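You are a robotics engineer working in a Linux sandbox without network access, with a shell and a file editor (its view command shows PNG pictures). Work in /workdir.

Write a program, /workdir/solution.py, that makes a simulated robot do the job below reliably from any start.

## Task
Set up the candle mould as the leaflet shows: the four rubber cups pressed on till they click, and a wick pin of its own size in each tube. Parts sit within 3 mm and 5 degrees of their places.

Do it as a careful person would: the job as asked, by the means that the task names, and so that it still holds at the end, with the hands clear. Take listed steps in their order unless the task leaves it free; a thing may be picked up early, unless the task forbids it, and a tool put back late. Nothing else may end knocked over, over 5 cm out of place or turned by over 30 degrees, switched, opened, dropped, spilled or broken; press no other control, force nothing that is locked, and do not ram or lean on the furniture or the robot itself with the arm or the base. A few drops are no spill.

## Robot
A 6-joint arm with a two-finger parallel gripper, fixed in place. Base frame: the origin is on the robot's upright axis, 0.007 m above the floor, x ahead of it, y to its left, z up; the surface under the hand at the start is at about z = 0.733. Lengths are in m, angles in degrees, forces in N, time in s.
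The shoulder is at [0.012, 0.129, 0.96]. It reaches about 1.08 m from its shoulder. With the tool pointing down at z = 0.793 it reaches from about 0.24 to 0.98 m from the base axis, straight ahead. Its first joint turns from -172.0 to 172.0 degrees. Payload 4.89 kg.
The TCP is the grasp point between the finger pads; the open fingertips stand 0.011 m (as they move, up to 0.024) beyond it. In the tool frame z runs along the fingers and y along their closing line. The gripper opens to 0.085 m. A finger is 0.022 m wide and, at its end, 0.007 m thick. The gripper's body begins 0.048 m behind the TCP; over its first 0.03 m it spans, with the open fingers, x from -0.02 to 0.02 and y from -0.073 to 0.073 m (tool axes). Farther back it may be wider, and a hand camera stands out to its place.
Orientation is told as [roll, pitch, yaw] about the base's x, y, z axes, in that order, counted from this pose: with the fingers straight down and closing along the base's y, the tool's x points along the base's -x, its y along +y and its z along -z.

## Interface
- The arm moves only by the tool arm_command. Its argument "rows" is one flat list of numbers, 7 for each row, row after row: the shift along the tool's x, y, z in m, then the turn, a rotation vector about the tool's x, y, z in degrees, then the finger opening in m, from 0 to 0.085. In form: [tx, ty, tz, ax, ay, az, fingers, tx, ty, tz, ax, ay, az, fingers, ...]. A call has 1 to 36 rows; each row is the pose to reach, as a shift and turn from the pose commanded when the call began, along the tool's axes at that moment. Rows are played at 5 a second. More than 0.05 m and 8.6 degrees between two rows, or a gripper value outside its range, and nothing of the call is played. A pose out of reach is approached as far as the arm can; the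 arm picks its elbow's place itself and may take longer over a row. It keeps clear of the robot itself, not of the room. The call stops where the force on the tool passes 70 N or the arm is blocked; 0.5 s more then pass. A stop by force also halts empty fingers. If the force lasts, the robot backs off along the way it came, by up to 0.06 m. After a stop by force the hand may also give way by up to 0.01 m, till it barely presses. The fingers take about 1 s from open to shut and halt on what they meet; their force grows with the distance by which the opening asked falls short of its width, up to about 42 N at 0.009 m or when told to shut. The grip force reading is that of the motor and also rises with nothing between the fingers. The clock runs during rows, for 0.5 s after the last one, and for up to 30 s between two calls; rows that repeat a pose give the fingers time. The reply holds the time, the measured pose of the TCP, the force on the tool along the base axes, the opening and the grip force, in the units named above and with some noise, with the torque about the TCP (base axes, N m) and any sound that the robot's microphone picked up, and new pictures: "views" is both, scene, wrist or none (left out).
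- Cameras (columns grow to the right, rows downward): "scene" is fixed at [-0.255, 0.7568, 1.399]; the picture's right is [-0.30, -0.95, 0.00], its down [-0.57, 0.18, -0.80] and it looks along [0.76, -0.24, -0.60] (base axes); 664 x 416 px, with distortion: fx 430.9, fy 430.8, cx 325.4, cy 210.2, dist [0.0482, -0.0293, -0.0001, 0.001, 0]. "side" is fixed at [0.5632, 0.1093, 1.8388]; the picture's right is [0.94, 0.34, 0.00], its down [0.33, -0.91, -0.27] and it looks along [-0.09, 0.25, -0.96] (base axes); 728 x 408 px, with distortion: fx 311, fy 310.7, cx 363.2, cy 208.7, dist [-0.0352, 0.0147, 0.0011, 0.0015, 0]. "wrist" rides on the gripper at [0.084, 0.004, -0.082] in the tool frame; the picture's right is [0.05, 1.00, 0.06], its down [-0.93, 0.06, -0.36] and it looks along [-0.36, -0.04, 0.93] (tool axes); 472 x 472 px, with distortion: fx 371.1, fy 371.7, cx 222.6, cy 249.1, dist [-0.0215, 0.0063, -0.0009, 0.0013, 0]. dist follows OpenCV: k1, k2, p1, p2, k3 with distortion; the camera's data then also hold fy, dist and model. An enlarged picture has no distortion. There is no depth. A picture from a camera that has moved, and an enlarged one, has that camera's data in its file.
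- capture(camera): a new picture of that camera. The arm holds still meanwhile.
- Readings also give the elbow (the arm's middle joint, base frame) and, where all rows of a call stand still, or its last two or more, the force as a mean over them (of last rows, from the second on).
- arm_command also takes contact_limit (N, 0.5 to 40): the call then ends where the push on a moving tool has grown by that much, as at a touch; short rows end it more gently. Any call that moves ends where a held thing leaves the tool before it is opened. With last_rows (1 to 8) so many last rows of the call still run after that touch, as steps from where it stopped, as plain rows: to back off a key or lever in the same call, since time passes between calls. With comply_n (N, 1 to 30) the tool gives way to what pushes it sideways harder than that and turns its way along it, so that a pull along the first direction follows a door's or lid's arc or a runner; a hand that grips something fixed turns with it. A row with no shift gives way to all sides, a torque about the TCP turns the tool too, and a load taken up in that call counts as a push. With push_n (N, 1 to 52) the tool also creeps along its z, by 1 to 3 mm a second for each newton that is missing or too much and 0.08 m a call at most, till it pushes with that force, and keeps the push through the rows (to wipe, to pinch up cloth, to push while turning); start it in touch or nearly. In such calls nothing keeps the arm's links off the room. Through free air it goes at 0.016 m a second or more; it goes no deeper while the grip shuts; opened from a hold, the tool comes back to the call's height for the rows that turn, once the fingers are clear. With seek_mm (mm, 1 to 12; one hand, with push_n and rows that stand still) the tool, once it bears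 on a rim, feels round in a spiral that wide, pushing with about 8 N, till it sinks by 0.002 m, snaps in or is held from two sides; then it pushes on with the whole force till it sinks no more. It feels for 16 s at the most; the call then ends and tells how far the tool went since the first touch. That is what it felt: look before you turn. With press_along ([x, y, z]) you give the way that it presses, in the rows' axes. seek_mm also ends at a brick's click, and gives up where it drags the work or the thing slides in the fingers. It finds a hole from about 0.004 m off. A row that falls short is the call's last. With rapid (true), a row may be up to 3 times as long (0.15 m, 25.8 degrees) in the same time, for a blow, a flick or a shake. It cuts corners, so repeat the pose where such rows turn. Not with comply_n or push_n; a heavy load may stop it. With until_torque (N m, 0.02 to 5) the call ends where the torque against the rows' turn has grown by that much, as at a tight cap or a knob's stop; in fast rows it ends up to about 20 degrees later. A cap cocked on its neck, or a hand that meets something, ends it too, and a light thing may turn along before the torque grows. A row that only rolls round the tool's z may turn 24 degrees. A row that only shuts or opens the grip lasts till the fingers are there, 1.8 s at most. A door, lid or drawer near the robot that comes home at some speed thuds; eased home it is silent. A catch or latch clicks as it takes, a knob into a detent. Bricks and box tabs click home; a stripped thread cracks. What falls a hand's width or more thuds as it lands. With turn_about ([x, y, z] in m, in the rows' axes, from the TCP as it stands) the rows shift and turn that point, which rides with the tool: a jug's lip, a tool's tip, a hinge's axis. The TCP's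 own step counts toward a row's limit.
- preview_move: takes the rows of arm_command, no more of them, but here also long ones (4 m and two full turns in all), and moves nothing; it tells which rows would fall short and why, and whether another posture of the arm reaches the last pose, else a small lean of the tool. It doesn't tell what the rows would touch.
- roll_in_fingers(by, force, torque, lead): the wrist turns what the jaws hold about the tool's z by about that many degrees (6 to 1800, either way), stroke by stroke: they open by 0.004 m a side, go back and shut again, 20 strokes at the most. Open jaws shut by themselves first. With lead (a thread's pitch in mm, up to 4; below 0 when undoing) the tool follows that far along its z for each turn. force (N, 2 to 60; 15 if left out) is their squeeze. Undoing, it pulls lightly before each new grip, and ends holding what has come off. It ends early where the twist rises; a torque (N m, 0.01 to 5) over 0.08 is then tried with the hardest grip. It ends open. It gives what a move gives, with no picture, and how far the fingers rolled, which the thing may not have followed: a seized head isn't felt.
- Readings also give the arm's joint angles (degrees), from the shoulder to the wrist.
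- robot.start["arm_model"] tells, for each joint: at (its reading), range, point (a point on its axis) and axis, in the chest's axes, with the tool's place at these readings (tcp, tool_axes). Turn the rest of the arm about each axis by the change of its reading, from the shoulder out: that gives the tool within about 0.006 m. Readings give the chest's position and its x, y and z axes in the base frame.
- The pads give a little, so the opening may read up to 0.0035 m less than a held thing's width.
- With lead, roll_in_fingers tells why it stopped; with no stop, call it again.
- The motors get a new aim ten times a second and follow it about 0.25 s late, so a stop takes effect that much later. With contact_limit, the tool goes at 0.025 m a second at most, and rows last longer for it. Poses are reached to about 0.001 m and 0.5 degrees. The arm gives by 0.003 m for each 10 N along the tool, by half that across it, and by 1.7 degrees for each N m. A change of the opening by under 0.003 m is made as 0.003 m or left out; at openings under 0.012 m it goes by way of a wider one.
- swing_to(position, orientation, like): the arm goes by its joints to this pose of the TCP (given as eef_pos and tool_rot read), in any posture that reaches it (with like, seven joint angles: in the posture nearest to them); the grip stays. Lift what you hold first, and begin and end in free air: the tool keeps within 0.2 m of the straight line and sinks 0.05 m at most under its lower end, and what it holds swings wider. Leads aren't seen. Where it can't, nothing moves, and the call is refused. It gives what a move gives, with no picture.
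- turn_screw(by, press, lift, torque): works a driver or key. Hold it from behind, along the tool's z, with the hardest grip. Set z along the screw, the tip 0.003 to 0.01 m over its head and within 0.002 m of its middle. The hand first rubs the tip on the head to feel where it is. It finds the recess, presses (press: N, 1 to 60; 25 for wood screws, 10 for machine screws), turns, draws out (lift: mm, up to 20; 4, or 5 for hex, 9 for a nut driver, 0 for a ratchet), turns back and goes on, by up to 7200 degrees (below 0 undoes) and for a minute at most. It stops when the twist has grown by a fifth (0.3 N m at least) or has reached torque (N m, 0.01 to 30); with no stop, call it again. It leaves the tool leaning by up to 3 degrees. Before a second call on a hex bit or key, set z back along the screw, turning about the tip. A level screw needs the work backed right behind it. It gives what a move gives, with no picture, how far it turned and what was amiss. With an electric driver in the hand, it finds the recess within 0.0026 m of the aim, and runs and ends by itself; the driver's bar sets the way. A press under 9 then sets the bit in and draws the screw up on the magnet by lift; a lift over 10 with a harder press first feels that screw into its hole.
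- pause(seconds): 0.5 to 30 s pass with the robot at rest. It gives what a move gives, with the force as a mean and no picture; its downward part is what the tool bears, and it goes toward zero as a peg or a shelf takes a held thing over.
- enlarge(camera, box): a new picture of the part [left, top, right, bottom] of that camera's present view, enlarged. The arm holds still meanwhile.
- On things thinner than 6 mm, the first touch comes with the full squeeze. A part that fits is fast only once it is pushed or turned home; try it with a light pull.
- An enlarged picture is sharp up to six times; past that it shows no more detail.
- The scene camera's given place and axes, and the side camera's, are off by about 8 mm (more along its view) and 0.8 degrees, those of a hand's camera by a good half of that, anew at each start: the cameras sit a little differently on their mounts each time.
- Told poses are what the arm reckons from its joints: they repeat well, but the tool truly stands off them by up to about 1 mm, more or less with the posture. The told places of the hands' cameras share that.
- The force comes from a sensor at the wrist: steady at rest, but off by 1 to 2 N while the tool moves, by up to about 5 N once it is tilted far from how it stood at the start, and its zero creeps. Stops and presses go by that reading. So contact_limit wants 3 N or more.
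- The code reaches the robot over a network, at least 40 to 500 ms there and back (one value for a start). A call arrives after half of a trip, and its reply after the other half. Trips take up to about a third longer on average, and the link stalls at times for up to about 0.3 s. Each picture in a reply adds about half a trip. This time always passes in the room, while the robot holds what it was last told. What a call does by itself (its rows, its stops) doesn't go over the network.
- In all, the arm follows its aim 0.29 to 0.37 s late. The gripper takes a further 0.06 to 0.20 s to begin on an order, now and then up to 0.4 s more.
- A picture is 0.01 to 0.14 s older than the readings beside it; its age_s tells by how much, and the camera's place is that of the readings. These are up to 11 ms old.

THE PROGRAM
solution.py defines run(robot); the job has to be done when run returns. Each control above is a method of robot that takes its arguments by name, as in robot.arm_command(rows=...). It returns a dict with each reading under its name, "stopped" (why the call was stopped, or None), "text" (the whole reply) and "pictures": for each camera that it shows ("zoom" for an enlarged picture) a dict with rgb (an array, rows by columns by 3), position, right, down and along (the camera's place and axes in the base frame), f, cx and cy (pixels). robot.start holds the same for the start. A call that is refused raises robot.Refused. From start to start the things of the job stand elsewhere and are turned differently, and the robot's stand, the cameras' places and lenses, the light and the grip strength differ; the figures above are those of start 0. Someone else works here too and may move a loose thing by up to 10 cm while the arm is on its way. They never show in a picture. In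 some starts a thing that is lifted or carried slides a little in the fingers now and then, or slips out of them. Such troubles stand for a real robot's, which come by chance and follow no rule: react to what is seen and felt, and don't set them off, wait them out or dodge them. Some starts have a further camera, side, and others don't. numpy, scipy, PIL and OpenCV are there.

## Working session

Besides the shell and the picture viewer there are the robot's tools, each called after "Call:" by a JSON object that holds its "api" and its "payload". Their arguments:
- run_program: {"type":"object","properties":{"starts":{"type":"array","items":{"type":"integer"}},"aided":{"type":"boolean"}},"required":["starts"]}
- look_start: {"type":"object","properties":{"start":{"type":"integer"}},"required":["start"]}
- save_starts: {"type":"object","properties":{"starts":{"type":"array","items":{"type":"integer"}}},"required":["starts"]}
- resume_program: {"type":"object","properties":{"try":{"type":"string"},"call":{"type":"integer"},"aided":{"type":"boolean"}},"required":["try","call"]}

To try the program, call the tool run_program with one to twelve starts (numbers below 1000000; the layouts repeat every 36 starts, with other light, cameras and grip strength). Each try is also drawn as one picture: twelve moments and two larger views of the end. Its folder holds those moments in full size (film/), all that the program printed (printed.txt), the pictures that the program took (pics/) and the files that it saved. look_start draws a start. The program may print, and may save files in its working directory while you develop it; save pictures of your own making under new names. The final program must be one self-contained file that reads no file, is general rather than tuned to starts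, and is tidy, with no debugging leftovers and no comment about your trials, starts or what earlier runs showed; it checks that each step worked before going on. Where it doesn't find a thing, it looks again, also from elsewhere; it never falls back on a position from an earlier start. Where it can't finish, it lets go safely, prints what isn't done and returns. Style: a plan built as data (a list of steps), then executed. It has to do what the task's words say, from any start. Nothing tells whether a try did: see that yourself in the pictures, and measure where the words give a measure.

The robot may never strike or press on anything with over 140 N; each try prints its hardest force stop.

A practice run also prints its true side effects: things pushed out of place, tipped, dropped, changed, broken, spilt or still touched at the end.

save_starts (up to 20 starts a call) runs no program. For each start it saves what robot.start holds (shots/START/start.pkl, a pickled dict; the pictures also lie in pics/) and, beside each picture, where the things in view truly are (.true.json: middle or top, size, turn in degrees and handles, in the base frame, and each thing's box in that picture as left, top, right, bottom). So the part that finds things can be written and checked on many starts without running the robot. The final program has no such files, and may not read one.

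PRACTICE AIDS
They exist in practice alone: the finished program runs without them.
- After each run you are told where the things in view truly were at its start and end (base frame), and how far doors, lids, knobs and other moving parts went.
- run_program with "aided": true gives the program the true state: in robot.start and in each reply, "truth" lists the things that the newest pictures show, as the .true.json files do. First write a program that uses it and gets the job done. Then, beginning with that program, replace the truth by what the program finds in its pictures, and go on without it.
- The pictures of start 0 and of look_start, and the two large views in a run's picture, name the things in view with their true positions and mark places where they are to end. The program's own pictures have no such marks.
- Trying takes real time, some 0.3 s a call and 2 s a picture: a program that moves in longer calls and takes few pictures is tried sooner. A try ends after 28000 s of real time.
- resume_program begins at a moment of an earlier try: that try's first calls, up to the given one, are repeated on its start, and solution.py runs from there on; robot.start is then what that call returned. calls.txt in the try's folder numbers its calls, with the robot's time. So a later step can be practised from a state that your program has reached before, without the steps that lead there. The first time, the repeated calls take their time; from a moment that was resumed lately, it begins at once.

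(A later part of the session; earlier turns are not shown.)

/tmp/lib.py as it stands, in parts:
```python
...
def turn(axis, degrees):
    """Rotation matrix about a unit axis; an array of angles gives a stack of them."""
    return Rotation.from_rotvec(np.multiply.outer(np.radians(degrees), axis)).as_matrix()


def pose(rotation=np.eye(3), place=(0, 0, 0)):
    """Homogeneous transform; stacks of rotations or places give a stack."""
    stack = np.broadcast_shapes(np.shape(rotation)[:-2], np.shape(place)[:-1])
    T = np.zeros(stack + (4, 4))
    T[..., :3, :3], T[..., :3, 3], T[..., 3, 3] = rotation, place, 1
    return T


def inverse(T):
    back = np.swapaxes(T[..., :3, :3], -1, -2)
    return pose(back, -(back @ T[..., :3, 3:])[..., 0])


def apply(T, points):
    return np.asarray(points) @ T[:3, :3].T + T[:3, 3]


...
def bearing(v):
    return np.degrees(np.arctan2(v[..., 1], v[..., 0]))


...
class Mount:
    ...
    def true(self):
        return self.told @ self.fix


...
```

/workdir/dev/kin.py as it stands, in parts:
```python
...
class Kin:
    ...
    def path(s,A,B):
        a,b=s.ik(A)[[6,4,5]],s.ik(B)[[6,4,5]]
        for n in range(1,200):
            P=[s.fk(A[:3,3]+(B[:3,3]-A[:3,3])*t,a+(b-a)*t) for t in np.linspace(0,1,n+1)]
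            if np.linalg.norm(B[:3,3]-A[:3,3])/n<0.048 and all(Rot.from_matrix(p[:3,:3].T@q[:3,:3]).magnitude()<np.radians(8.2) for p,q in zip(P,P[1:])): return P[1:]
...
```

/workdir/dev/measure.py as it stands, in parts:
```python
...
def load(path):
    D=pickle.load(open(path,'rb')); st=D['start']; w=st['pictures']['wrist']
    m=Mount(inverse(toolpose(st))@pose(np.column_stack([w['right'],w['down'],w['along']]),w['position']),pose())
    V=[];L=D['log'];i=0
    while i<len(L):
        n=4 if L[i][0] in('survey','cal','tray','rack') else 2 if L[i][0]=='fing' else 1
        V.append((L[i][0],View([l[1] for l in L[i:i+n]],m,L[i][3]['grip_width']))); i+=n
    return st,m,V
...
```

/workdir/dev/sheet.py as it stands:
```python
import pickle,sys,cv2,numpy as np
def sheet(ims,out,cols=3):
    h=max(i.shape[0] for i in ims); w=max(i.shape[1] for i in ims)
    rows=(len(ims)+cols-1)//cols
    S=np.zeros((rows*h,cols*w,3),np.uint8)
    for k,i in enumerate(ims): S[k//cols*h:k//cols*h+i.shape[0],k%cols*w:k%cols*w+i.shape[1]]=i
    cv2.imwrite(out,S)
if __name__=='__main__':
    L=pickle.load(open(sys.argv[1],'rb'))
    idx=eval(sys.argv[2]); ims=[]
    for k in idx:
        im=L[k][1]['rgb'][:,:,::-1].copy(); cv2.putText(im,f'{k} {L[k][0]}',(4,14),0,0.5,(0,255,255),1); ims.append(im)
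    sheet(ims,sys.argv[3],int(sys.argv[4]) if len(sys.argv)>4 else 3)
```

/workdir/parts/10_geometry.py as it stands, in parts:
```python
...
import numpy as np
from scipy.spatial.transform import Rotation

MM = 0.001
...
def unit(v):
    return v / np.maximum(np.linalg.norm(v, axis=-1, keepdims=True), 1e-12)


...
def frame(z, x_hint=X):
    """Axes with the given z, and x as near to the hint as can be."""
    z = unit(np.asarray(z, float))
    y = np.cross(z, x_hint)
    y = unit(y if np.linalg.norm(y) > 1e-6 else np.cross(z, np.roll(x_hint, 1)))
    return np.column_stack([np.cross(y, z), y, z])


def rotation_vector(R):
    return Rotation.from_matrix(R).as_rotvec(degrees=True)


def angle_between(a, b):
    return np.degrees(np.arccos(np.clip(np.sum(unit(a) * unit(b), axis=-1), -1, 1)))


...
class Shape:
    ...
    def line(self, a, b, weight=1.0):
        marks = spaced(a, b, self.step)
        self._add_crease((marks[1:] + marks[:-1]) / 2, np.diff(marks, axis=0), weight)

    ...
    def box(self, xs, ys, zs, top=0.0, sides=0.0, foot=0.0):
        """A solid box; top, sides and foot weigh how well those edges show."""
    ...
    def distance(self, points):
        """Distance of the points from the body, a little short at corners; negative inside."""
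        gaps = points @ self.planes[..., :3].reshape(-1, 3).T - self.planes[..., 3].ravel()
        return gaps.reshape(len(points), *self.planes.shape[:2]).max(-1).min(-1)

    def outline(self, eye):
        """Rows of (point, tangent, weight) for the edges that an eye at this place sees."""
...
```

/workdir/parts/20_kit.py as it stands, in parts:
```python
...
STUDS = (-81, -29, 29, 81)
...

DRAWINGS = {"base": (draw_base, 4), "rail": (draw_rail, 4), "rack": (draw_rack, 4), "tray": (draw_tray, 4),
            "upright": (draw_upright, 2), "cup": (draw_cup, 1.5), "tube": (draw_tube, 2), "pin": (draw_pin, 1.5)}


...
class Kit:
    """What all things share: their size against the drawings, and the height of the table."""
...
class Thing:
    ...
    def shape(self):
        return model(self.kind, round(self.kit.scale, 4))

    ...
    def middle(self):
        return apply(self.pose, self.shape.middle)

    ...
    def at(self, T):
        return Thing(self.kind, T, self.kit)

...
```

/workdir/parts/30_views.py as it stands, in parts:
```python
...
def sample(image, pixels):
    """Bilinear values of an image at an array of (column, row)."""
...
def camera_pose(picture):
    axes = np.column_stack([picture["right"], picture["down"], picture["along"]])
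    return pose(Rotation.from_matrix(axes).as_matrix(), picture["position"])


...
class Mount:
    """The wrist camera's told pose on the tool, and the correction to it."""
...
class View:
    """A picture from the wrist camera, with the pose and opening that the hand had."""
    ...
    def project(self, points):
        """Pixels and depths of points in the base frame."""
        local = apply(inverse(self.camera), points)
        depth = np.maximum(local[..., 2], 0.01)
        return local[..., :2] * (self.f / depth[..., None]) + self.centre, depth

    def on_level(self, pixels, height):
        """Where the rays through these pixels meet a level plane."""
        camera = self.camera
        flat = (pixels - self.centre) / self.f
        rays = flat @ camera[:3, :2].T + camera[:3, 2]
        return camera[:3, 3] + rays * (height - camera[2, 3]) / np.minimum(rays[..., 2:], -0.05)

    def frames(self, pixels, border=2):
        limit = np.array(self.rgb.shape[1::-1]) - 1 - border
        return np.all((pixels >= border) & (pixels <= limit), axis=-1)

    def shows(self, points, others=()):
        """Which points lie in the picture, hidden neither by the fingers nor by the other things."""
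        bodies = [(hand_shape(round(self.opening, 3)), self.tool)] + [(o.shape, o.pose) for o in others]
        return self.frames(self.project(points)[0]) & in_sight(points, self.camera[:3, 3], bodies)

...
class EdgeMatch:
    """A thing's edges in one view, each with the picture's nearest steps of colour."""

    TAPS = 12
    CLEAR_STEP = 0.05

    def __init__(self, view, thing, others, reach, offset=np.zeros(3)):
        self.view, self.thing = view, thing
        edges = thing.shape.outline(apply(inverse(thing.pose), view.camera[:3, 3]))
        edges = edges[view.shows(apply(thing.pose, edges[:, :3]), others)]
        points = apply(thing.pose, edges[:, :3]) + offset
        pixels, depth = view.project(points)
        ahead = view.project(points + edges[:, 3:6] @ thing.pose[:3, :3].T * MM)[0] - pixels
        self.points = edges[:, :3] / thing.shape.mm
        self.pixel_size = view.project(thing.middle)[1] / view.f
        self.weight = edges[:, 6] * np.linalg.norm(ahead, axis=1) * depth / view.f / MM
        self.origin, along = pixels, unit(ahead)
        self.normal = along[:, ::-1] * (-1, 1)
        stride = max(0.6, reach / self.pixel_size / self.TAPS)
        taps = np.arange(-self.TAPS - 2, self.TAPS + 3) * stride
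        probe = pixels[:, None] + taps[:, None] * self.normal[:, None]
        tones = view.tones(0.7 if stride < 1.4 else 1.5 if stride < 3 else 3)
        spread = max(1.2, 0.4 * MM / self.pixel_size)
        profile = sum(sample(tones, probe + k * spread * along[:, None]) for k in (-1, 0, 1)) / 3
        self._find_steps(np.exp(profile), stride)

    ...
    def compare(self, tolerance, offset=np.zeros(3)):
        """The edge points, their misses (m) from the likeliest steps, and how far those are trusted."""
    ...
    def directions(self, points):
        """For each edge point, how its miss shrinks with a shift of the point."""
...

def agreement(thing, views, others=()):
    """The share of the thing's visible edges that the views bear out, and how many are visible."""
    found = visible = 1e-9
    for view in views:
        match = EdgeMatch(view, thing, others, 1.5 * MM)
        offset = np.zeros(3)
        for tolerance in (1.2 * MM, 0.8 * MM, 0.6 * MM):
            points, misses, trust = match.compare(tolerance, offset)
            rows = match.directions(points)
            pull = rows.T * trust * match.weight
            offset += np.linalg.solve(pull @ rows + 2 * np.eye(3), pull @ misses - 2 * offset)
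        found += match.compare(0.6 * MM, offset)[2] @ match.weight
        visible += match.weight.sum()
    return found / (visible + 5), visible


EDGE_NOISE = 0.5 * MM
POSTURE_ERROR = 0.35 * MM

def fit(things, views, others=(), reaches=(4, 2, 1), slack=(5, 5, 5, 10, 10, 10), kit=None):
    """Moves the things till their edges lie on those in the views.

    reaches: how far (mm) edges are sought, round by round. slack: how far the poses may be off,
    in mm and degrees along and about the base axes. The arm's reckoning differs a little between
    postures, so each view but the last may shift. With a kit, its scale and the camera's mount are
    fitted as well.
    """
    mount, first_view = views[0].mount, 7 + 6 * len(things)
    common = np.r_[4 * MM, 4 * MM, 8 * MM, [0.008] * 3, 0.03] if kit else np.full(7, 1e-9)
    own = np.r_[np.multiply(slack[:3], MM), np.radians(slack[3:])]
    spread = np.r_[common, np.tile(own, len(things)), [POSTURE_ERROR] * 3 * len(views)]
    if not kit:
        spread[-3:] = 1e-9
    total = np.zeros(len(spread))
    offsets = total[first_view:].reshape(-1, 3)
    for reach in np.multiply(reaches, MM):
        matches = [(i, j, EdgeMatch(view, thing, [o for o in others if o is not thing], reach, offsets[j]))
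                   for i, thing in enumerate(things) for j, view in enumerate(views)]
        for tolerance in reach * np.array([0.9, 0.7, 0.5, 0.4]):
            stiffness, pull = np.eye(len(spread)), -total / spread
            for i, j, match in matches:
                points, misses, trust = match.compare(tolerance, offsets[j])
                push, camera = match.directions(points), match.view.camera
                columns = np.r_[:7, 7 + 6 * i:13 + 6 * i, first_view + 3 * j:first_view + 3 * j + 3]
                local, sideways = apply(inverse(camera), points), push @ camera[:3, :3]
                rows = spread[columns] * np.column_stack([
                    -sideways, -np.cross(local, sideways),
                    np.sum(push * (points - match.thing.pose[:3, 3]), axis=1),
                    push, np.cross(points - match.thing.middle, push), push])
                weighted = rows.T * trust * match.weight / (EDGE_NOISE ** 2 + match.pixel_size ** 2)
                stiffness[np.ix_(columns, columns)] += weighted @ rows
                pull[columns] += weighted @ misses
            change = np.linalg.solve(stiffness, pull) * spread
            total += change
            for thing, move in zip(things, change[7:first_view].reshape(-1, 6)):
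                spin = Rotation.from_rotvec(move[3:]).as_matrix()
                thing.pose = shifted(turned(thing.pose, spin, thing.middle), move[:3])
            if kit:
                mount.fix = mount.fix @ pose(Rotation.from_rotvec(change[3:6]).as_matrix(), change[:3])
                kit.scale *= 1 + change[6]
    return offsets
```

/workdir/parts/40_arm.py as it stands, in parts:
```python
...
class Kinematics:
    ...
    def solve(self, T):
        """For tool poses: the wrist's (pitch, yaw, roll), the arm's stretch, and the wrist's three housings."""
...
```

```bash
cd /workdir && sed 's/stopped in row \([0-9]*\): the force on the tool changed[^["]*/STOP\1 /g; s/; the commanded pose is now the measured one//g; s/, .stopped in.*//' runs/012_start32/out.txt | cut -c1-300
```

```text
at 11.0 z 37.2 [-0.3, 0.2, 0.1] 0.0323 0.1 None [] []
grip 0.0204 12.7 z 37.7 [-0.5, 0.8, 0.8] 0.0176 3.6 None [] []
hover 22.2 z 56.3 [0.2, 0.2, 0.5] 0.0173 3.9 None [] []
touch 24.4 z 46.9 [0.1, 0.1, 0.7] 0.0195 11.6 STOP7 ["STOP7 "] ['stopped in row 7']
seek 29.8 z 40.6 [0.4, 1.1, 1.8] 0.0195 16.5 stopped in row 3: it sank and bears again, or is held from two sides ['the tool went since the first touch: [-0.0011, 0.0, -0.0062]', 'heard: snap'
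moved [-1.3  0.3 -6.3] from stud [ 0.32060587  0.67934321 -0.84961771]
open 31.3 z 39.6 [0.2, 0.5, 0.1] 0.0323 0.1 None [] []
    candle mould base [ 0.   0.  16.2] 0 -128.0
    rubber cup [-29.1   0.5  19.4] 0 -84.0
at 44.2 z 39.9 [-2.2, -2.0, 4.2] 0.0323 0.9 None [] []
grip 0.0204 45.5 z 38.4 [-0.3, 0.4, 1.9] 0.0176 3.9 None [] []
hover 54.7 z 56.3 [-0.3, 1.1, 1.0] 0.0176 3.7 None [] []
touch 56.9 z 47.5 [-0.2, -0.1, 0.3] 0.02 12.7 STOP7 ["STOP7 "] ['stopped in row 7']
seek 62.4 z 41.4 [0.8, 0.5, 2.2] 0.0203 17.8 stopped in row 3: it sank and bears again, or is held from two sides ['the tool went since the first touch: [0.0013, -0.0012, -0.0062]', 'heard: snap'
moved [ 1.3 -1.2 -6.1] from stud [ 0.17939413 -0.47934321 -0.04961771]
open 63.9 z 41.4 [1.3, -0.4, 0.9] 0.0323 0.1 None [] []
    candle mould base [ 0.   0.  16.2] 0 -128.0
    rubber cup [-29.1   0.5  19.4] 0 -84.0
    rubber cup [29.3  1.  19.4] 0 -164.0
at 76.6 z 30.8 [0.3, -0.4, 0.1] 0.0323 0.0 None [] []
grip 0.0204 77.9 z 31.0 [0.2, -0.5, 0.4] 0.0173 3.4 None [] []
hover 86.7 z 56.4 [0.5, 0.1, -0.1] 0.0173 4.1 None [] []
touch 89.0 z 46.8 [1.0, -0.3, -0.4] 0.0195 12.2 STOP7 ["STOP7 "] ['stopped in row 7']
seek 92.2 z 40.3 [1.4, 0.5, 0.1] 0.0195 13.9 stopped in row 3: it sank and bears again, or is held from two sides ['the tool went since the first touch: [-0.0007, -0.0006, -0.0064]', 'heard: snap'
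moved [-0.4 -0.6 -6.5] from stud [ 1.00796292 -0.12851035 -1.14961771]
open 93.5 z 40.3 [0.9, -0.2, 0.6] 0.0323 0.0 None [] []
    candle mould base [ 0.   0.  16.2] 0 -128.0
    rubber cup [-29.1   0.5  19.4] 0 -84.0
    rubber cup [29.3  1.  19.4] 0 -164.0
    rubber cup [80.8  1.6 19.4] 0 98.0
at 106.3 z 29.5 [1.2, 0.5, 0.1] 0.0323 0.1 None [] []
grip 0.0204 108.0 z 29.9 [1.1, 0.3, 0.4] 0.0173 4.0 None [] []
hover 116.8 z 56.8 [0.7, 0.1, 0.0] 0.0195 11.5 None [] []
touch 119.3 z 46.6 [0.2, 0.5, 0.4] 0.02 14.0 STOP8 ["STOP8 "] ['stopped in row 8']
seek 127.0 z 40.5 [0.5, 0.5, 2.4] 0.0195 14.1 stopped in row 3: it sank and bears again, or is held from two sides ['the tool went since the first touch: [-0.0034, 0.0005, -0.0061]', 'heard: snap'
moved [-3.2  0.7 -6.1] from stud [-0.40796292  0.42851035 -0.94961771]
open 128.6 z 40.5 [0.5, -0.1, 0.0] 0.0323 0.1 None [] []
    candle mould base [ 0.   0.  16.2] 0 -128.0
    rubber cup [-29.1   0.5  19.4] 0 -84.0
    rubber cup [29.3  1.  19.4] 0 -164.0
    rubber cup [80.8  1.6 19.4] 0 98.0
    rubber cup [-80.6  -0.1  19.4] 0 6.0
at 141.3 z 106.3 [-0.4, -0.1, 1.1] 0.0253 0.1 None [] []
grip 0.0130 143.1 z 106.3 [0.8, -0.5, 0.5] 0.0128 30.3 None [] []
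hover 152.1 z 139.1 [0.4, -0.1, -0.5] 0.0128 31.8 None [] []
touch, want 110.6 154.5 z 127.3 [0.1, 0.7, 1.2] 0.0128 31.1 STOP8 ["STOP8 "] ['stopped in row 8']
seek 173.1 z 108.3 [0.8, 2.8, 7.7] 0.0131 31.7 None ['the tool went since the first touch: [-0.0007, -0.0002, -0.0016]'] ['the tool went since the first touch']
open 174.8 z 108.3 [1.5, -0.1, 0.4] 0.0253 0.0 None [] []
    candle mould base [-0.7  0.8 16.2] 0 -127.0
    oak upright [-122.1   -1.1   66.8] 0 -38.0
at 189.3 z 107.3 [0.7, 0.3, 0.7] 0.0253 0.1 None [] []
grip 0.0130 191.1 z 107.4 [0.8, 0.0, 0.4] 0.0131 33.5 None [] []
hover 200.1 z 139.4 [0.8, -0.4, -0.3] 0.0128 33.5 None [] []
touch, want 110.6 202.5 z 128.2 [0.9, 0.2, -0.7] 0.0128 33.5 STOP8 ["STOP8 "] ['stopped in row 8']
seek 221.4 z 110.4 [1.5, 1.8, 4.0] 0.0131 33.0 None ['the tool went since the first touch: [-0.001, -0.0001, -0.0011]'] ['the tool went since the first touch']
open 223.2 z 110.4 [0.5, 0.2, 0.0] 0.0253 0.0 None [] []
    candle mould base [ 0.   0.  16.2] 0 -128.0
    oak upright [-121.3   -0.5   66.8] 0 -38.0
    oak upright [122.8   0.3  66.8] 0 -38.0
at 238.3 z 33.7 [-0.3, -0.1, 1.2] 0.06 0.0 None [] []
grip 0.0483 240.0 z 33.8 [0.1, -0.6, 2.7] 0.0483 35.8 None [] []
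hover 247.2 z 140.9 [0.8, -0.5, -0.1] 0.0483 34.9 None [] []
touch, want 113.1 251.4 z 113.5 [-0.1, 0.0, 0.5] 0.0483 35.5 STOP17 ["STOP17 "] ['stopped in row 17']
[0.02, -0.01, 0.02]
open 252.8 z 113.5 [-0.3, -0.2, 0.3] 0.0605 0.0 None [] []
    candle mould base [ 0.   0.  16.2] 0 -128.0
    holed rail [  0.    0.  107.7] 0 -128.0
at 264.1 z 121.9 [0.7, 0.6, 0.9] 0.0432 0.0 None [] []
grip 0.0312 265.8 z 121.9 [0.7, 0.7, 0.7] 0.0291 16.4 None [] []
hover 271.4 z 235.2 [0.7, -0.1, -0.5] 0.0291 16.4 None [] []
touch, want 135.0 275.5 z 165.8 [0.3, -0.1, 1.9] 0.0291 21.1 STOP16 ["STOP16 "] ['stopped in row 16']
open 277.0 z 165.8 [0.2, 0.4, 1.4] 0.0435 0.0 None [] []
    candle mould base [ 0.   0.  16.2] 0 -128.0
    stout pewter tube [-27.8  -1.2  77.5] 0 141.0
at 288.4 z 114.1 [0.9, 0.4, 1.1] 0.0435 0.0 None [] []
grip 0.0312 289.7 z 114.2 [1.0, 1.0, 1.1] 0.0291 20.7 None [] []
hover 295.5 z 234.6 [0.0, 0.1, 0.3] 0.0291 20.2 None [] []
touch, want 135.0 299.6 z 166.0 [-0.2, 0.2, 0.9] 0.0291 20.7 STOP16 ["STOP16 "] ['stopped in row 16']
open 301.1 z 166.0 [0.1, 0.6, 0.3] 0.0435 0.0 None [] []
    candle mould base [ 0.   0.  16.2] 0 -128.0
    stout pewter tube [-27.8  -1.2  77.5] 0 142.0
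    stout pewter tube [29.8 -1.4 77.5] 0 5.0
```

```bash
cd /workdir && cat > dev/t5.py <<'EOF'
exec(open('dev/measure.py').read())
import glob
from scipy.optimize import least_squares
out=[]
for s in range(36):
    st=pickle.load(open(f'shots/{s}/start.pkl','rb')); p=st['pictures']['scene']; P=np.array(p['position']); a=np.array(p['along']); q=P+a*(0.74-P[2])/a[2]
    b=None
    for f in glob.glob(f'shots/{s}/**/*.true.json',recursive=True):
        d=json.load(open(f)); d=d if isinstance(d,list) else d.get('things',d)
        for t in d:
            if 'base' in t['name']: b=t
    out.append((round(bearing(q)-bearing(np.array(b['centre']))),round(bearing(np.array(st['eef_pos']))-bearing(np.array(b['centre'])))))
    if 'side' in st['pictures']:
        p=st['pictures']['side']; im=p['rgb'].astype(float); m=((im.min(2)>150)&(im.max(2)-im.min(2)<45)).astype(np.uint8)
        C=pose(np.column_stack([p['right'],p['down'],p['along']]),p['position']); K=np.array([[p['f'],0,p['cx']],[0,p.get('fy',p['f']),p['cy']],[0,0,1]]); dist=np.array(p.get('dist',[0]*5),float)
        def proj(Q): return cv2.projectPoints(apply(inverse(C),Q),np.zeros(3),np.zeros(3),K,dist)[0][:,0]
        az=bearing(np.array(b['centre'])); u=proj((turn(Z,az)@[1.12,0,.85])[None])[0]
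        for c in cv2.findContours(cv2.morphologyEx(m,cv2.MORPH_CLOSE,np.ones((3,3))),cv2.RETR_EXTERNAL,cv2.CHAIN_APPROX_SIMPLE)[0]:
            h=cv2.convexHull(c)
            if cv2.contourArea(h)>3000 and cv2.pointPolygonTest(h,tuple(u),True)>-20:
                quad=cv2.approxPolyDP(h,5,True)[:,0].astype(float)
                if len(quad)!=4 or quad.min()<2: continue
                z0=b['foot_top_z'][0]; best=None
                for k in range(4):
                  for fl in(1,-1):
                    def res(x):
                        L=np.array([[0,-1,0],[0,1,0],[1,1,1],[1,-1,1]])*[x[4],x[3]/2,x[5]]
                        return (proj(L@turn(Z,x[2]).T+[x[0],x[1],z0])-np.roll(quad[::fl],k,0)).ravel()
                    r=least_squares(res,[*(turn(Z,az)@[1.,0,0])[:2],az,.35,.25,.27],x_scale=[1,1,100,1,1,1])
                    if abs(r.x[2]-az)<60 and r.x[3:].min()>0 and (best is None or r.cost<best.cost): best=r
                if best: x=best.x; print(s,'scale %.3f'%(b['size'][0]/.28),'r %.2f bear %.0f yaw %.0f'%(np.hypot(*x[:2]),bearing(x)-az,x[2]-bearing(x)),'w,d,h',x[3:].round(3),'len %.3f slope %.0f'%(np.hypot(*x[4:]),bearing(x[4:])),'cost %.1f'%best.cost)
print(out)
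EOF
python dev/t5.py
```

```text
8 scale 0.950 r 1.10 bear 14 yaw -4 w,d,h [0.424 0.158 0.253] len 0.298 slope 58 cost 0.0
10 scale 0.971 r 1.07 bear 15 yaw -25 w,d,h [0.418 0.15  0.255] len 0.296 slope 59 cost 0.2
15 scale 0.961 r 1.06 bear 13 yaw -4 w,d,h [0.421 0.155 0.254] len 0.297 slope 59 cost 0.2
16 scale 0.925 r 1.06 bear 18 yaw -23 w,d,h [0.42  0.151 0.257] len 0.298 slope 60 cost 0.0
32 scale 0.929 r 1.03 bear 14 yaw -9 w,d,h [0.425 0.15  0.262] len 0.302 slope 60 cost 0.1
[(2, -8), (-3, 20), (-3, -18), (5, 31), (9, 40), (3, -30), (-2, 39), (4, -7), (10, 14), (0, -30), (-1, 11), (-1, 3), (3, 33), (6, -16), (6, -3), (10, 44), (0, 23), (3, -7), (7, -35), (2, -26), (8, 44), (6, 38), (4, 22), (0, 18), (-1, -25), (2, 37), (-1, -39), (-3, 35), (-5, -1), (-1, 15), (-4, 13), (1, -39), (9, -5), (-1, -22), (1, 46), (3, -36)]
```

```bash
cd /workdir && python - <<'EOF'
p='/workdir/parts/20_kit.py'; s=open(p).read()
s=s.replace('''DRAWINGS = {"base": (draw_base, 4), "rail": (draw_rail, 4), "rack": (draw_rack, 4), "tray": (draw_tray, 4),
            "upright": (draw_upright, 2), "cup": (draw_cup, 1.5), "tube": (draw_tube, 2), "pin": (draw_pin, 1.5)}
''','''def draw_leaflet(shape):
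    shape.box((-210, 210), (-148.5, 148.5), (0, 2), top=1)


def draw_pads(shape):
    """The edges of the wide open finger pads that the wrist camera sees, in the tool frame."""
    for inner, outer in ((-42.7, -49.35), (42.7, 49.35)):
        for x, y in ((11, inner), (11, outer), (-11, inner)):
            shape.line((x, y, -24), (x, y, 3.4))
        shape.line((-6, inner, 11.4), (6, inner, 11.4))
        shape.line((-11, inner, -26.1), (11, inner, -26.1))
        shape.line((11, inner, -26.1), (11, outer, -26.1))
        shape.box((-11, 11), (inner, outer), (-26.1, 11.4))


DRAWINGS = {"base": (draw_base, 4), "rail": (draw_rail, 4), "rack": (draw_rack, 4), "tray": (draw_tray, 4),
            "upright": (draw_upright, 2), "cup": (draw_cup, 1.5), "tube": (draw_tube, 2), "pin": (draw_pin, 1.5),
            "leaflet": (draw_leaflet, 6), "pads": (draw_pads, 1.5)}
''')
open(p,'w').write(s)
p='/workdir/parts/30_views.py'; s=open(p).read()
s=s.replace('''        edges = edges[view.shows(apply(thing.pose, edges[:, :3]), others)]
''','''        points = apply(thing.pose, edges[:, :3])
        edges = edges[view.frames(view.project(points)[0]) if thing.kind == "pads" else
                      view.shows(points, [other for other in others if other is not thing])]
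''')
s=s.replace('''        matches = [(i, j, EdgeMatch(view, thing, [o for o in others if o is not thing], reach, offsets[j]))
                   for i, thing in enumerate(things) for j, view in enumerate(views)]
''','''        matches = [(i, j, EdgeMatch(view, thing, others, reach, offsets[j]))
                   for i, thing in enumerate(things) for j, view in enumerate(views)]
        pads = [EdgeMatch(view, Thing("pads", view.tool, Kit(1, 0)), (), reach) for view in views[-3:] if kit]
''')
old=s[s.index("            for i, j, match in matches:"):s.index("            change = np.linalg.solve(stiffness")]
s=s.replace(old,'''            terms = [(np.r_[:7, 7 + 6 * i:13 + 6 * i, first_view + 3 * j:first_view + 3 * j + 3],
                      *match.equations(tolerance, offsets[j])) for i, j, match in matches]
            for columns, rows, weights, misses in terms + [(np.r_[:6], *m.equations(tolerance)) for m in pads]:
                rows = rows[:, :len(columns)] * spread[columns]
                stiffness[np.ix_(columns, columns)] += rows.T * weights @ rows
                pull[columns] += rows.T * weights @ misses
''')
s=s.replace('''

def agreement(''','''
    def equations(self, tolerance, offset=np.zeros(3)):
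        """Rows, weights and misses for changes of the mount, the scale, the thing's pose and the view's place."""
        points, misses, trust = self.compare(tolerance, offset)
        push, camera = self.directions(points), self.view.camera
        local, sideways = apply(inverse(camera), points), push @ camera[:3, :3]
        rows = np.column_stack([-sideways, -np.cross(local, sideways),
                                np.sum(push * (points - self.thing.pose[:3, 3]), axis=1),
                                push, np.cross(points - self.thing.middle, push), push])
        return rows, trust * self.weight / (self.NOISE ** 2 + self.pixel_size ** 2), misses


def agreement(''',1).replace("EDGE_NOISE = 0.5 * MM\n","").replace("    CLEAR_STEP = 0.05\n","    CLEAR_STEP = 0.05\n    NOISE = 0.5 * MM\n")
s=s.replace("With a kit, its scale and the camera's mount are\n    fitted as well.","With a kit, its scale and the camera's mount are\n    fitted as well, with the open finger pads as a gauge.")
open(p,'w').write(s)
EOF
cat > parts/35_search.py <<'EOF'
# ---------------------------------------------------------------- finding things

class Relief:
    """How high the table and the things on it stand, with the things grown by a margin."""

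    def __init__(self, things, level, margin, cell=2 * MM):
        skin = np.vstack([thing.skin for thing in things])
        self.cell, self.corner = cell, skin[:, :2].min(0) - margin - 12 * cell
        cells = ((skin[:, :2] - self.corner) / cell).astype(int)
        heights = np.zeros(cells.max(0) + cells.min(0) + 1, np.float32)
        np.maximum.at(heights, tuple(cells.T), np.maximum(skin[:, 2] - level, 0))
        heights = cv2.morphologyEx(heights, cv2.MORPH_CLOSE, disc(4 * MM / cell))
        self.heights = cv2.dilate(heights, disc(margin / cell)) + np.float32(level)

    def under(self, points):
        cells = ((points[..., :2] - self.corner) / self.cell).astype(int)
        rows, columns = self.heights.shape
        return self.heights[np.clip(cells[..., 0], 0, rows - 1), np.clip(cells[..., 1], 0, columns - 1)]

    def clearance(self, poses, points):
        """For each pose, how far the lowest of the points that ride with it stays above the relief."""
        gaps = [np.zeros(0)]
        for first in range(0, len(poses), 200):
            batch = poses[first:first + 200]
            moved = points @ np.swapaxes(batch[:, :3, :3], 1, 2) + batch[:, None, :3, 3]
            gaps.append((moved[..., 2] - self.under(moved)).min(1))
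        return np.concatenate(gaps)


def disc(radius):
    span = np.arange(-int(radius + 0.5), int(radius + 0.5) + 1)
    return (np.hypot(*np.meshgrid(span, span)) < radius + 0.5).astype(np.uint8)


def stud_row(view, level):
    """The pixels of the base's four bright studs, in their order, or None."""
    height = level + 16 * MM
    per_mm = view.f * MM / view.project(view.on_level(view.centre, height))[1]
    red = np.log(cv2.GaussianBlur(view.rgb[..., 0].astype(np.float32), (0, 0), 1.8 * per_mm) + 15)
    ring = disc(9 * per_mm)
    ring = ring - cv2.erode(ring, disc(1), borderValue=0)
    lone = (red - cv2.dilate(red, ring)) * (red == cv2.dilate(red, disc(5 * per_mm)))
    rows, columns = np.nonzero(lone > 0.12)
    order = np.argsort(-lone[rows, columns])[:60]
    pixels, strength = np.column_stack([columns, rows])[order], lone[rows, columns][order]
    spots = view.on_level(pixels, height)
    shares = (np.array(STUDS)[:, None] - STUDS[0]) / np.ptp(STUDS)
    best, found = 0, None
    for a, b in combinations(spots, 2):
        if 0.82 < np.linalg.norm(b - a) / (np.ptp(STUDS) * MM) < 1.12:
            misses = np.linalg.norm((a + shares * (b - a))[:, None] - spots, axis=-1)
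            row = misses.argmin(1)
            merit = strength[row].min() * (1 - misses.min(1).max() / (3.5 * MM))
            if merit > best:
                best, found = merit, pixels[row]
    return found if best > 0.1 else None


def gauge_base(views, level):
    """Finds the base by its studs, and with it the kit's scale, the table and the camera's mount."""
    rows = [(view, row) for view in views if (row := stud_row(view, level)) is not None]
    if not rows:
        return None
    spots = [view.on_level(row, level + 16 * MM) for view, row in rows]
    centres = np.mean(spots, axis=1)
    usual = np.linalg.norm(centres[:, None] - centres, axis=-1).sum(1).argmin()
    along = spots[usual][-1] - spots[usual][0]
    rows = [(view, row[np.argsort(seen @ along)]) for (view, row), seen in zip(rows, spots)
            if np.linalg.norm(seen.mean(0) - centres[usual]) < 0.05]
    mount = views[0].mount
    base = Thing("base", pose(), Kit(1, level))
    guess = np.r_[np.zeros(6), centres[usual][:2], level, bearing(along), 0.96]
    spread = np.r_[4 * MM, 4 * MM, 8 * MM, [0.008] * 3, 0.05, 0.05, 0.015, 10, 0.05]

    def misses(changes):
        values = guess + changes * spread
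        mount.fix = pose(Rotation.from_rotvec(values[3:6]).as_matrix(), values[:3])
        base.pose, base.kit.scale = pose(turn(Z, values[9]), values[6:9]), values[10]
        studs = apply(base.pose, np.array([(x, 0, 16.5) for x in STUDS]) * MM * base.kit.scale)
        return np.r_[np.ravel([view.project(studs)[0] - row for view, row in rows]), changes]

    misses(least_squares(misses, np.zeros(len(guess)), loss="soft_l1").x)
    fit([base], [view for view, _ in rows], reaches=(5, 3, 2, 1.5, 1), slack=(5, 5, 5, 0.01, 0.01, 3), kit=base.kit)
    base.kit.level = base.pose[2, 3]
    return base


# The ways in which each family can lie: (tilt, step of the yaws to try), in degrees.
RESTS = {
    "base": [(0, 3)], "rail": [(0, 3)], "rack": [(0, 3)], "tray": [(0, 3)], "leaflet": [(60, 2)],
    "cup": [(0, 360), (28, 30), (90, 15), (180, 360)],
    "upright": [(0, 8), (90, 4)],
    "tube": [(0, 360), (74, 3), (86, 3), (180, 360)],
    "pin": [(0, 360), (14, 30), (58, 8), (72, 8), (88, 8), (110, 8), (124, 8), (138, 10), (180, 360)],
}
EYES = unit(np.array([p for p in product((-1, -0.42, 0, 0.42, 1), repeat=3) if np.abs(p).max() == 1]))


@lru_cache(maxsize=32)
def templates(shape):
    """The point where a shape's edges are densest, and even samples of its outline from each of EYES."""
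    anchor = np.average(shape.creases[:, :3], axis=0, weights=shape.creases[:, 6])
    samples = []
    for eye in EYES:
        edges = shape.outline(anchor + 0.6 * eye)
        ladder = np.cumsum(edges[:, 6] * np.linalg.norm(np.cross(edges[:, 3:6], eye), axis=1))
        samples.append(edges[np.searchsorted(ladder, (np.arange(72) + 0.5) / 72 * ladder[-1]), :6]
                       if len(edges) else np.zeros((72, 6)))
    return anchor, np.array(samples) - np.r_[anchor, 0, 0, 0]


class EdgeField:
    """The edges of a view that no known thing accounts for, sorted by direction and spread a little."""

    BINS = 8

    def __init__(self, view, known, grain, around):
        self.view, self.zoom = view, min(1.0, view.project(around)[1] / view.f / grain)
        small = cv2.resize(view.rgb, None, fx=self.zoom, fy=self.zoom, interpolation=cv2.INTER_AREA)
        tones = np.log(cv2.GaussianBlur(small.astype(np.float32), (0, 0), 0.8) + 40)
        across, down = (cv2.Sobel(tones, cv2.CV_32F, *order, scale=0.25) for order in ((1, 0), (0, 1)))
        doubled = np.sum((across + 1j * down) ** 2, axis=-1)
        power, heading = np.abs(doubled), np.angle(doubled) / 2
        pixels = np.moveaxis(np.indices(power.shape, np.float32)[::-1], 0, -1)
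        normal = np.stack([np.cos(heading), np.sin(heading)], axis=-1)
        ridge = (power >= sample(power, pixels + normal)) & (power >= sample(power, pixels - normal))
        clarity = ridge * power / (power + np.float32(0.07 ** 2))
        maps = [clarity * np.cos(heading - np.float32(np.pi * k / self.BINS)) ** 16 for k in range(self.BINS)]
        for thing in known:
            self._erase(maps, thing)
        spread = np.array([cv2.GaussianBlur(cv2.dilate(m, disc(2)), (0, 0), 1.0) for m in maps])
        self.maps = np.clip(100 * (spread - 0.4 * spread.mean(0)), -10, 100).astype(np.int8)
        self.maps[:, [0, -1]] = self.maps[:, :, [0, -1]] = 15
        self.busy = np.median([cv2.GaussianBlur(m, (0, 0), 12) for m in maps], axis=0)

    def _pixels(self, points):
        return (self.view.project(points)[0] + 0.5) * self.zoom - 0.5

    def _bins(self, points, tangents):
        ahead = self._pixels(points + tangents * MM) - self._pixels(points)
        return np.round((bearing(ahead) + 90) * self.BINS / 180).astype(int) % self.BINS

    def _erase(self, maps, thing):
        edges = thing.shape.outline(apply(inverse(thing.pose), self.view.camera[:3, 3]))
        points, tangents = apply(thing.pose, edges[:, :3]), edges[:, 3:6] @ thing.pose[:3, :3].T
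        strokes = np.stack([self._pixels(points + side * 2 * MM * tangents) for side in (-1, 1)], axis=1)
        bins = self._bins(points, tangents)
        for k, image in enumerate(maps):
            alike = (bins - k + 2) % self.BINS < 5
            cv2.polylines(image, list(np.round(strokes[alike]).astype(np.int32)), False, 0, 3)

    def activity(self, points):
        """How many edges of several directions lie round the points."""
        return sample(self.busy, self._pixels(points))

    def scores(self, samples, rotations, anchors):
        """How well an outline matches at each of some nearby anchors (rows), for each rotation (columns)."""
        centre = anchors.mean(0)
        nearest = ((self.view.camera[:3, 3] - centre) @ rotations @ EYES.T).argmax(1)
        points, tangents = (samples[nearest, :, k:k + 3] @ np.swapaxes(rotations, 1, 2) for k in (0, 3))
        offsets = np.round(self._pixels(centre + points) - self._pixels(centre)).astype(np.int32)
        spots = np.round(self._pixels(anchors)).astype(np.int32)
        _, height, width = self.maps.shape
        columns = np.clip(spots[:, 0, None, None] + offsets[..., 0], 0, width - 1)
        rows = np.clip(spots[:, 1, None, None] + offsets[..., 1], 0, height - 1)
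        planes = (self._bins(centre + points, tangents) * height * width).astype(np.int32)
        return self.maps.take(rows * width + columns + planes).sum(-1, dtype=np.int16) / (100 * samples.shape[1])


def proposals(thing, fields, spots, seen, count):
    """The likeliest poses of a thing that rests on one of the spots; seen tells which field shows which."""
    anchor, samples = templates(thing.shape)
    found = []
    for tilt, step in RESTS[thing.family]:
        rotations = turn(Z, np.arange(0, 360, step)) @ turn(X, tilt)
        anchors = spots - Z * ((thing.shape.skin - anchor) @ rotations[0, 2]).min()
        chosen = np.arange(len(spots))
        if thing.shape.radius < 0.1:
            activity = np.sum([field.activity(anchors) for field in fields] * seen, axis=0) / (seen.sum(0) + 0.3)
            chosen = np.argsort(-activity)[:min(4000, np.sum(activity > 0.0008))]
        tiles = np.floor(anchors[chosen] / (0.05, 0.05, 0.02)) @ (1e4, 1e2, 1)
        for tile in np.unique(tiles):
            group = chosen[tiles == tile]
            total = sum(shown[:, None] * field.scores(samples, rotations, anchors[group])
                        for field, shown in zip(fields, seen[:, group]) if shown.any())
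            total = total / (seen[:, group].sum(0)[:, None] + 0.3)
            place, rotation = np.unravel_index(total.argmax(), total.shape)
            found.append((total.max(), anchors[group[place]], rotations[rotation]))
    kept = []
    for score, place, rotation in sorted(found, key=lambda entry: -entry[0]):
        near = [R for _, p, R in kept if np.linalg.norm(p - place) < 0.015]
        if len(kept) < count and len(near) < 2 and all(angle_between(R[:, 2], rotation[:, 2]) > 25 for R in near):
            kept.append((score, place, rotation))
    return [(score, thing.at(pose(rotation, place - rotation @ anchor))) for score, place, rotation in kept]


def overlap(a, b):
    """Whether two things would share the same room."""
    if np.linalg.norm(a.middle - b.middle) > a.shape.radius + b.shape.radius:
        return False
    a, b = sorted((a, b), key=lambda thing: thing.shape.radius)
    return np.mean(b.shape.distance(apply(inverse(b.pose), a.skin[::3])) < -MM) > 0.12 or \
        np.linalg.norm(a.middle - b.middle) < 0.008


def search(wanted, views, known, area):
    """Finds as many as it can of the wanted things in an area, given as a test of points on the table."""
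    level, large = wanted[0].kit.level, wanted[0].shape.radius > 0.1
    grain = 2 * MM if large else 0.8 * MM
    span = np.arange(-1.3, 1.3, 3 * grain)
    spots = np.stack([*np.meshgrid(span, span), np.full((len(span),) * 2, level)], axis=-1).reshape(-1, 3)
    spots = spots[area(spots)]
    ground = Relief([thing for thing in known if thing.shape.radius > 0.1], level, 0).under(spots) - level
    low, raised = ground < (0.01 if large else 0.06), (ground > 0.01) & (ground < 0.06) & (not large)
    spots = np.vstack([(spots + np.outer(np.minimum(ground, 8 * MM), Z))[low], (spots + np.outer(ground, Z))[raised]])
    fields = [EdgeField(view, known, grain, view.on_level(np.array(view.rgb.shape[1::-1]) / 2, level)) for view in views]
    coarse, which = np.unique(np.round(spots / 0.01).astype(int) @ (1 << 20, 1 << 10, 1), return_index=True, return_inverse=True)[1:]
    screens = [thing for thing in known if thing.kind == "leaflet"]
    seen = np.array([view.shows(spots[coarse] + 0.015 * Z, screens)[which] for view in views])
    spots, seen = spots[seen.any(0)], seen[:, seen.any(0)]
    rated = []
    for thing in {thing.kind: thing for thing in wanted}.values():
        count = sum(other.kind == thing.kind for other in wanted)
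        for score, guess in proposals(thing, fields, spots, seen, 3 + 3 * count):
            showing = [view for view in views if view.frames(view.project(guess.middle)[0])]
            if showing:
                fit([guess], showing, known, reaches=(8, 4, 2) if large else (3, 2, 1.5),
                    slack=(8, 8, 3, 0.5, 0.5, 4) if large else (3, 3, 3, 8, 8, 8))
                share, visible = agreement(guess, showing, known)
                guess.note = (score, share, visible)
                rated.append((share * score, guess))
    found = []
    DEBUG.append(rated)
    for merit, guess in sorted(rated, key=lambda entry: -entry[0]):
        lacking = sum(t.kind == guess.kind for t in wanted) > sum(t.kind == guess.kind for t in found)
        if lacking and not any(overlap(guess, other) for other in found if not large):
            found.append(guess)
    return found


DEBUG = []
EOF
sed -i 's/^from scipy.spatial.transform import Rotation/from scipy.optimize import least_squares\nfrom scipy.spatial.transform import Rotation/' parts/10_geometry.py
cat > dev/lib.py <<'EOF'
import os
os.environ['OPENBLAS_NUM_THREADS']='1'
import pickle,sys,json,time,glob
sys.path.insert(0,'/workdir/dev')
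from sheet import sheet
for _f in sorted(glob.glob('/workdir/parts/*.py')): exec(compile(open(_f).read(),_f,'exec'))
cv2.setNumThreads(1)
np.set_printoptions(suppress=True,linewidth=170,legacy='1.25')
def toolpose(r): return pose(Rotation.from_euler('xyz',r['tool_rot'],degrees=True).as_matrix()@np.diag([-1.,1,-1]),r['eef_pos'])
def load(path):
    D=pickle.load(open(path,'rb')); st=D['start']; w=st['pictures']['wrist']
    m=Mount(inverse(toolpose(st))@camera_pose(w),pose())
    V=[];L=D['log'];i=0
    while i<len(L):
        n=4 if L[i][0] in('survey','cal','tray','rack') else 2 if L[i][0]=='fing' else 1
        V.append((L[i][0],View([l[1] for l in L[i:i+n]],m,L[i][3]['grip_width']))); i+=n
    return st,m,V
def draw(view,things,others=(),crop=None,size=472,colour=(255,255,0)):
    im=view.rgb[:,:,::-1].copy(); lo=np.zeros(2); k=size/max(im.shape[:2])
    if crop is not None:
        uv=view.project(crop.skin)[0]; c=(uv.min(0)+uv.max(0))/2; h=(uv.max(0)-uv.min(0)).max()*0.7; lo=c-h; k=size/(2*h)
    im=cv2.warpAffine(im,np.column_stack([np.eye(2)*k,-lo*k]),(size,size),flags=cv2.INTER_CUBIC)
    for t in things:
        e=t.shape.outline(apply(inverse(t.pose),view.camera[:3,3])); P=apply(t.pose,e[:,:3])
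        if t.kind!='pads': P=P[view.shows(P,[o for o in others if o is not t])]
        for u in (view.project(P)[0]-lo)*k: cv2.circle(im,tuple(int(round(x*16)) for x in u),8,colour,-1,cv2.LINE_AA,4)
    return im
NAMES={'candle mould base':'base','oak upright':'upright','holed rail':'rail','slim pewter tube':'slim tube','stout pewter tube':'stout tube','slim wick pin':'slim pin','stout wick pin':'stout pin','rubber cup':'cup'}
SURVEYS=sorted(glob.glob('/workdir/runs/00[46]_*/log.pkl')+glob.glob('/workdir/runs/01[345]_*/log.pkl'))
EOF
cat > dev/t6.py <<'EOF'
exec(open('dev/lib.py').read())
for f in SURVEYS:
    st,m,V=load(f); t0=time.time(); views=[v for n,v in V]
    B=gauge_base(views,0.733); b=[t for t in st['truth'] if 'base' in t['name']][0]
    print(f.split('/')[3],''.join('.x'[stud_row(v,B.kit.level) is not None] for v in views),'err',((B.middle-b['centre'])*1000).round(1),'lvl %.1f'%((B.kit.level-b['foot_top_z'][0])*1000),'len %.1f %.0f'%(B.kit.scale*280,b['size'][0]*1000),'fix',(m.fix[:3,3]*1000).round(1),rotation_vector(m.fix[:3,:3]).round(2),'ag %.2f pads %.2f'%(agreement(B,views[-3:])[0],agreement(Thing('pads',views[-1].tool,Kit(1,0)),views[-1:])[0]),'%.1fs'%(time.time()-t0))
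    pickle.dump((m.fix,B.pose,B.kit.scale,B.kit.level),open(f.replace('log.pkl','gauge.pkl'),'wb'))
EOF
python dev/t6.py
```

```text
004_start1 .xxx.xxxxx err [-0.2  0.3  0.2] lvl 0.3 len 279.6 279 fix [  1.5  -2.1 -10.1] [ 0.35  0.16 -0.44] ag 0.70 pads 0.90 0.9s
004_start14 .....xxxxx err [-0.4  1.5 -0.6] lvl -0.5 len 278.3 278 fix [1.7 3.2 7.8] [ 0.24  0.28 -0.09] ag 0.72 pads 0.92 0.9s
004_start21 ..xx.xxxxx err [ 0.2  0.1 -1.1] lvl -1.1 len 261.8 262 fix [ 4.2 -3.4 -2.2] [-0.31 -0.62 -0.4 ] ag 0.74 pads 0.91 0.9s
004_start4 .xxx.xxxxx err [-0.7  1.6 -1.6] lvl -1.4 len 275.8 276 fix [ 0.2 -4.9  0.7] [-0.16  0.2  -0.59] ag 0.72 pads 0.91 0.9s
006_start36 ..x..xxx err [ 0.7 -0.7 -0.3] lvl -0.7 len 268.8 268 fix [-3.6  1.8 -2.5] [-0.06  0.26  0.19] ag 0.70 pads 0.89 0.7s
006_start38 .xxx.xxx err [-0.5 -0.3 -1.1] lvl -1.1 len 262.1 262 fix [0.3 0.1 2.7] [-0.02 -0.17 -0.42] ag 0.67 pads 0.88 0.6s
006_start39 ..xx.xxx err [ 0.3  0.3 -0.1] lvl -0.0 len 260.3 260 fix [5.9 3.6 3.8] [-0.26  0.12  0.31] ag 0.73 pads 0.90 0.6s
006_start41 ..xx.xxx err [-0.2  0.5 -1.9] lvl -1.1 len 264.6 264 fix [-1.2 -2.1 -2.5] [-0.23  0.28 -0.3 ] ag 0.72 pads 0.88 0.7s
006_start42 .xx..xxx err [-0.1  0.4 -1. ] lvl -1.3 len 266.7 266 fix [-2.2 -3.9  4.2] [0.14 0.18 0.12] ag 0.70 pads 0.91 0.7s
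006_start43 .xx..xxx err [ 0.  -0.9 -0.5] lvl -0.3 len 259.3 259 fix [ 1.3 -2.8 -7. ] [ 0.01 -0.05 -0.26] ag 0.77 pads 0.89 0.7s
006_start44 ..xx.xxx err [-0.4 -0.1 -0.9] lvl -1.1 len 265.9 266 fix [-0.4 -1.7  4.4] [-0.21 -0.06 -0.06] ag 0.75 pads 0.86 0.8s
006_start45 .xxx.xxx err [-1.4 -0.6 -0.7] lvl 0.0 len 266.5 266 fix [ 0.7 -4.9 -2. ] [-0.06 -0.11 -0.3 ] ag 0.71 pads 0.89 0.7s
006_start46 ..xx.xxx err [-0.7  0.7 -0.4] lvl -0.9 len 272.1 272 fix [  5.6   5.2 -12.4] [ 0.12 -0.31 -0.27] ag 0.69 pads 0.88 0.7s
006_start47 .xxx.xxx err [ 0.3 -0.4 -0.7] lvl -0.6 len 261.1 261 fix [ 3.2  3.5 -1.8] [ 0.24 -0.09 -0.05] ag 0.76 pads 0.91 0.7s
006_start48 ..xx.xxx err [0.6 0.2 0.5] lvl 0.7 len 276.0 276 fix [ 1.2 -0.9 -5.2] [-0.24 -0.2  -0.14] ag 0.75 pads 0.93 0.7s
006_start49 ..xx.xxx err [ 0.2  0.8 -0.3] lvl -0.9 len 273.5 274 fix [-2.5 -4.8  5.4] [-0.23  0.3   0.15] ag 0.68 pads 0.90 0.7s
```

```bash
cd /workdir && cat > dev/t7.py <<'EOF'
exec(open('dev/lib.py').read())
def fulltruth(f,st):
    T=[dict(t) for t in st['truth']]
    return T
sel=[f for f in SURVEYS if len(sys.argv)<2 or f.split('/')[3].split('start')[1] in sys.argv[1].split(',') or sys.argv[1] in('a','b') and SURVEYS.index(f)%2==(sys.argv[1]=='b')]
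for f in sel:
    if '004_start14' in f: continue
    st,m,V=load(f); t0=time.time(); views=[v for n,v in V if n=='survey']
    m.fix,P,sc,lv=pickle.load(open(f.replace('log.pkl','gauge.pkl'),'rb')); kit=Kit(sc,lv); B=Thing('base',P,kit); known=[B]; DEBUG.clear()
    def area(r0,r1,w): return lambda p:(np.abs(np.hypot(p[:,0],p[:,1])-(r0+r1)/2)<(r1-r0)/2)&(np.abs(bearing(p)-bearing(B.middle))<w)
    known+=search([Thing('leaflet',pose(),Kit(1,lv))],views,known,area(.95,1.3,30))
    for k in('rail','rack','tray'): known+=search([Thing(k,pose(),kit)],views,known,area(.58,1.08,45))
    t1=time.time()
    kinds=['cup']*4+['upright','slim tube','stout tube','slim pin','stout pin']*2
    known+=search([Thing(k,pose(),kit) for k in kinds],views,known,area(.48,1.18,52))
    name=f.split('/')[3]; TR=st['truth']
    def match(t):
        c=[(np.linalg.norm(t.middle-o['centre'])*1000,abs(angle_between(t.axis,Z)-o['tilt'])) for o in TR if NAMES[o['name']]==t.kind]
        return min(c) if c else (999,0)
    good=lambda t:match(t)[0]<7 and match(t)[1]<15
    print(name,'%.0f+%.0fs'%(t1-t0,time.time()-t1),len(TR),' '.join('%s %.2f/%.2f'%(t.kind,*t.note[:2]) for t in known[1:5]),'| good',sum(good(t) for t in known[5:]),'maxerr %.1f %.0f'%tuple(np.max([match(t) for t in known[5:] if good(t)],axis=0)),'weakest',[(t.kind,round(t.note[0],2),round(t.note[1],2)) for t in sorted([t for t in known[5:] if good(t)],key=lambda t:t.note[0]*t.note[1])[:1]],
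      'best false',[(t.kind,round(t.note[0],2),round(t.note[1],2)) for _,t in sorted(DEBUG[-1],key=lambda e:-e[0]) if not any(overlap(t,o) for o in known[5:] if good(o))][:1])
    for t in known[5:]:
        if not good(t): print('    BAD',t.kind,t.middle.round(3),round(angle_between(t.axis,Z)),np.round(t.note,2),np.round(match(t)))
    for o in TR[1:]:
        if not any(t.kind==NAMES[o['name']] and good(t) and np.linalg.norm(t.middle-o['centre'])<.007 for t in known): print('    MISSED',o['name'],o['centre'],o['tilt'])
    sheet([draw(v,known,size=906) for v in views],'v/det_%s.png'%name.split('start')[1],3)
    pickle.dump([(t.kind,t.pose) for t in known],open(f.replace('log.pkl','things.pkl'),'wb'))
EOF
python dev/t7.py 36,38
```

```text
006_start36 10+11s 16 leaflet 0.33/0.95 rail 0.50/0.88 rack 0.61/0.70 tray 0.36/0.71 | good 11 maxerr 6.1 2 weakest [('upright', 0.31, 0.55)] best false [('cup', 0.58, 0.87)]
    BAD cup [0.287 0.707 0.747] 179 [  0.58   0.87 153.06] [  1. 179.]
    BAD cup [0.312 0.59  0.748] 179 [  0.55   0.9  174.25] [  1. 179.]
    BAD upright [0.725 0.747 0.771] 87 [  0.27   0.54 351.66] [392.  87.]
    MISSED oak upright [0.262, 0.775, 0.793] 0
    MISSED rubber cup [0.287, 0.707, 0.748] 0
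    MISSED rubber cup [0.311, 0.59, 0.748] 0
006_start38 11+11s 16 leaflet 0.42/0.60 rail 0.51/0.71 rack 0.65/0.71 tray 0.41/0.38 | good 10 maxerr 4.1 8 weakest [('slim tube', 0.34, 0.38)] best false [('cup', 0.37, 0.7)]
    BAD slim pin [0.385 0.877 0.763] 145 [  0.45   0.42 281.29] [533.  35.]
    BAD upright [0.794 0.815 0.752] 87 [  0.33   0.43 538.77] [433.  87.]
    BAD stout tube [0.61  0.956 0.763] 73 [  0.32   0.38 436.05] [816.  73.]
    BAD stout tube [0.73  0.87  0.764] 76 [  0.28   0.36 717.24] [682.  76.]
    MISSED oak upright [0.286, 0.772, 0.802] 0
    MISSED stout pewter tube [0.908, 0.099, 0.795] 0
    MISSED stout pewter tube [1.036, 0.261, 0.795] 0
    MISSED slim wick pin [0.735, 0.274, 0.764] 110
```

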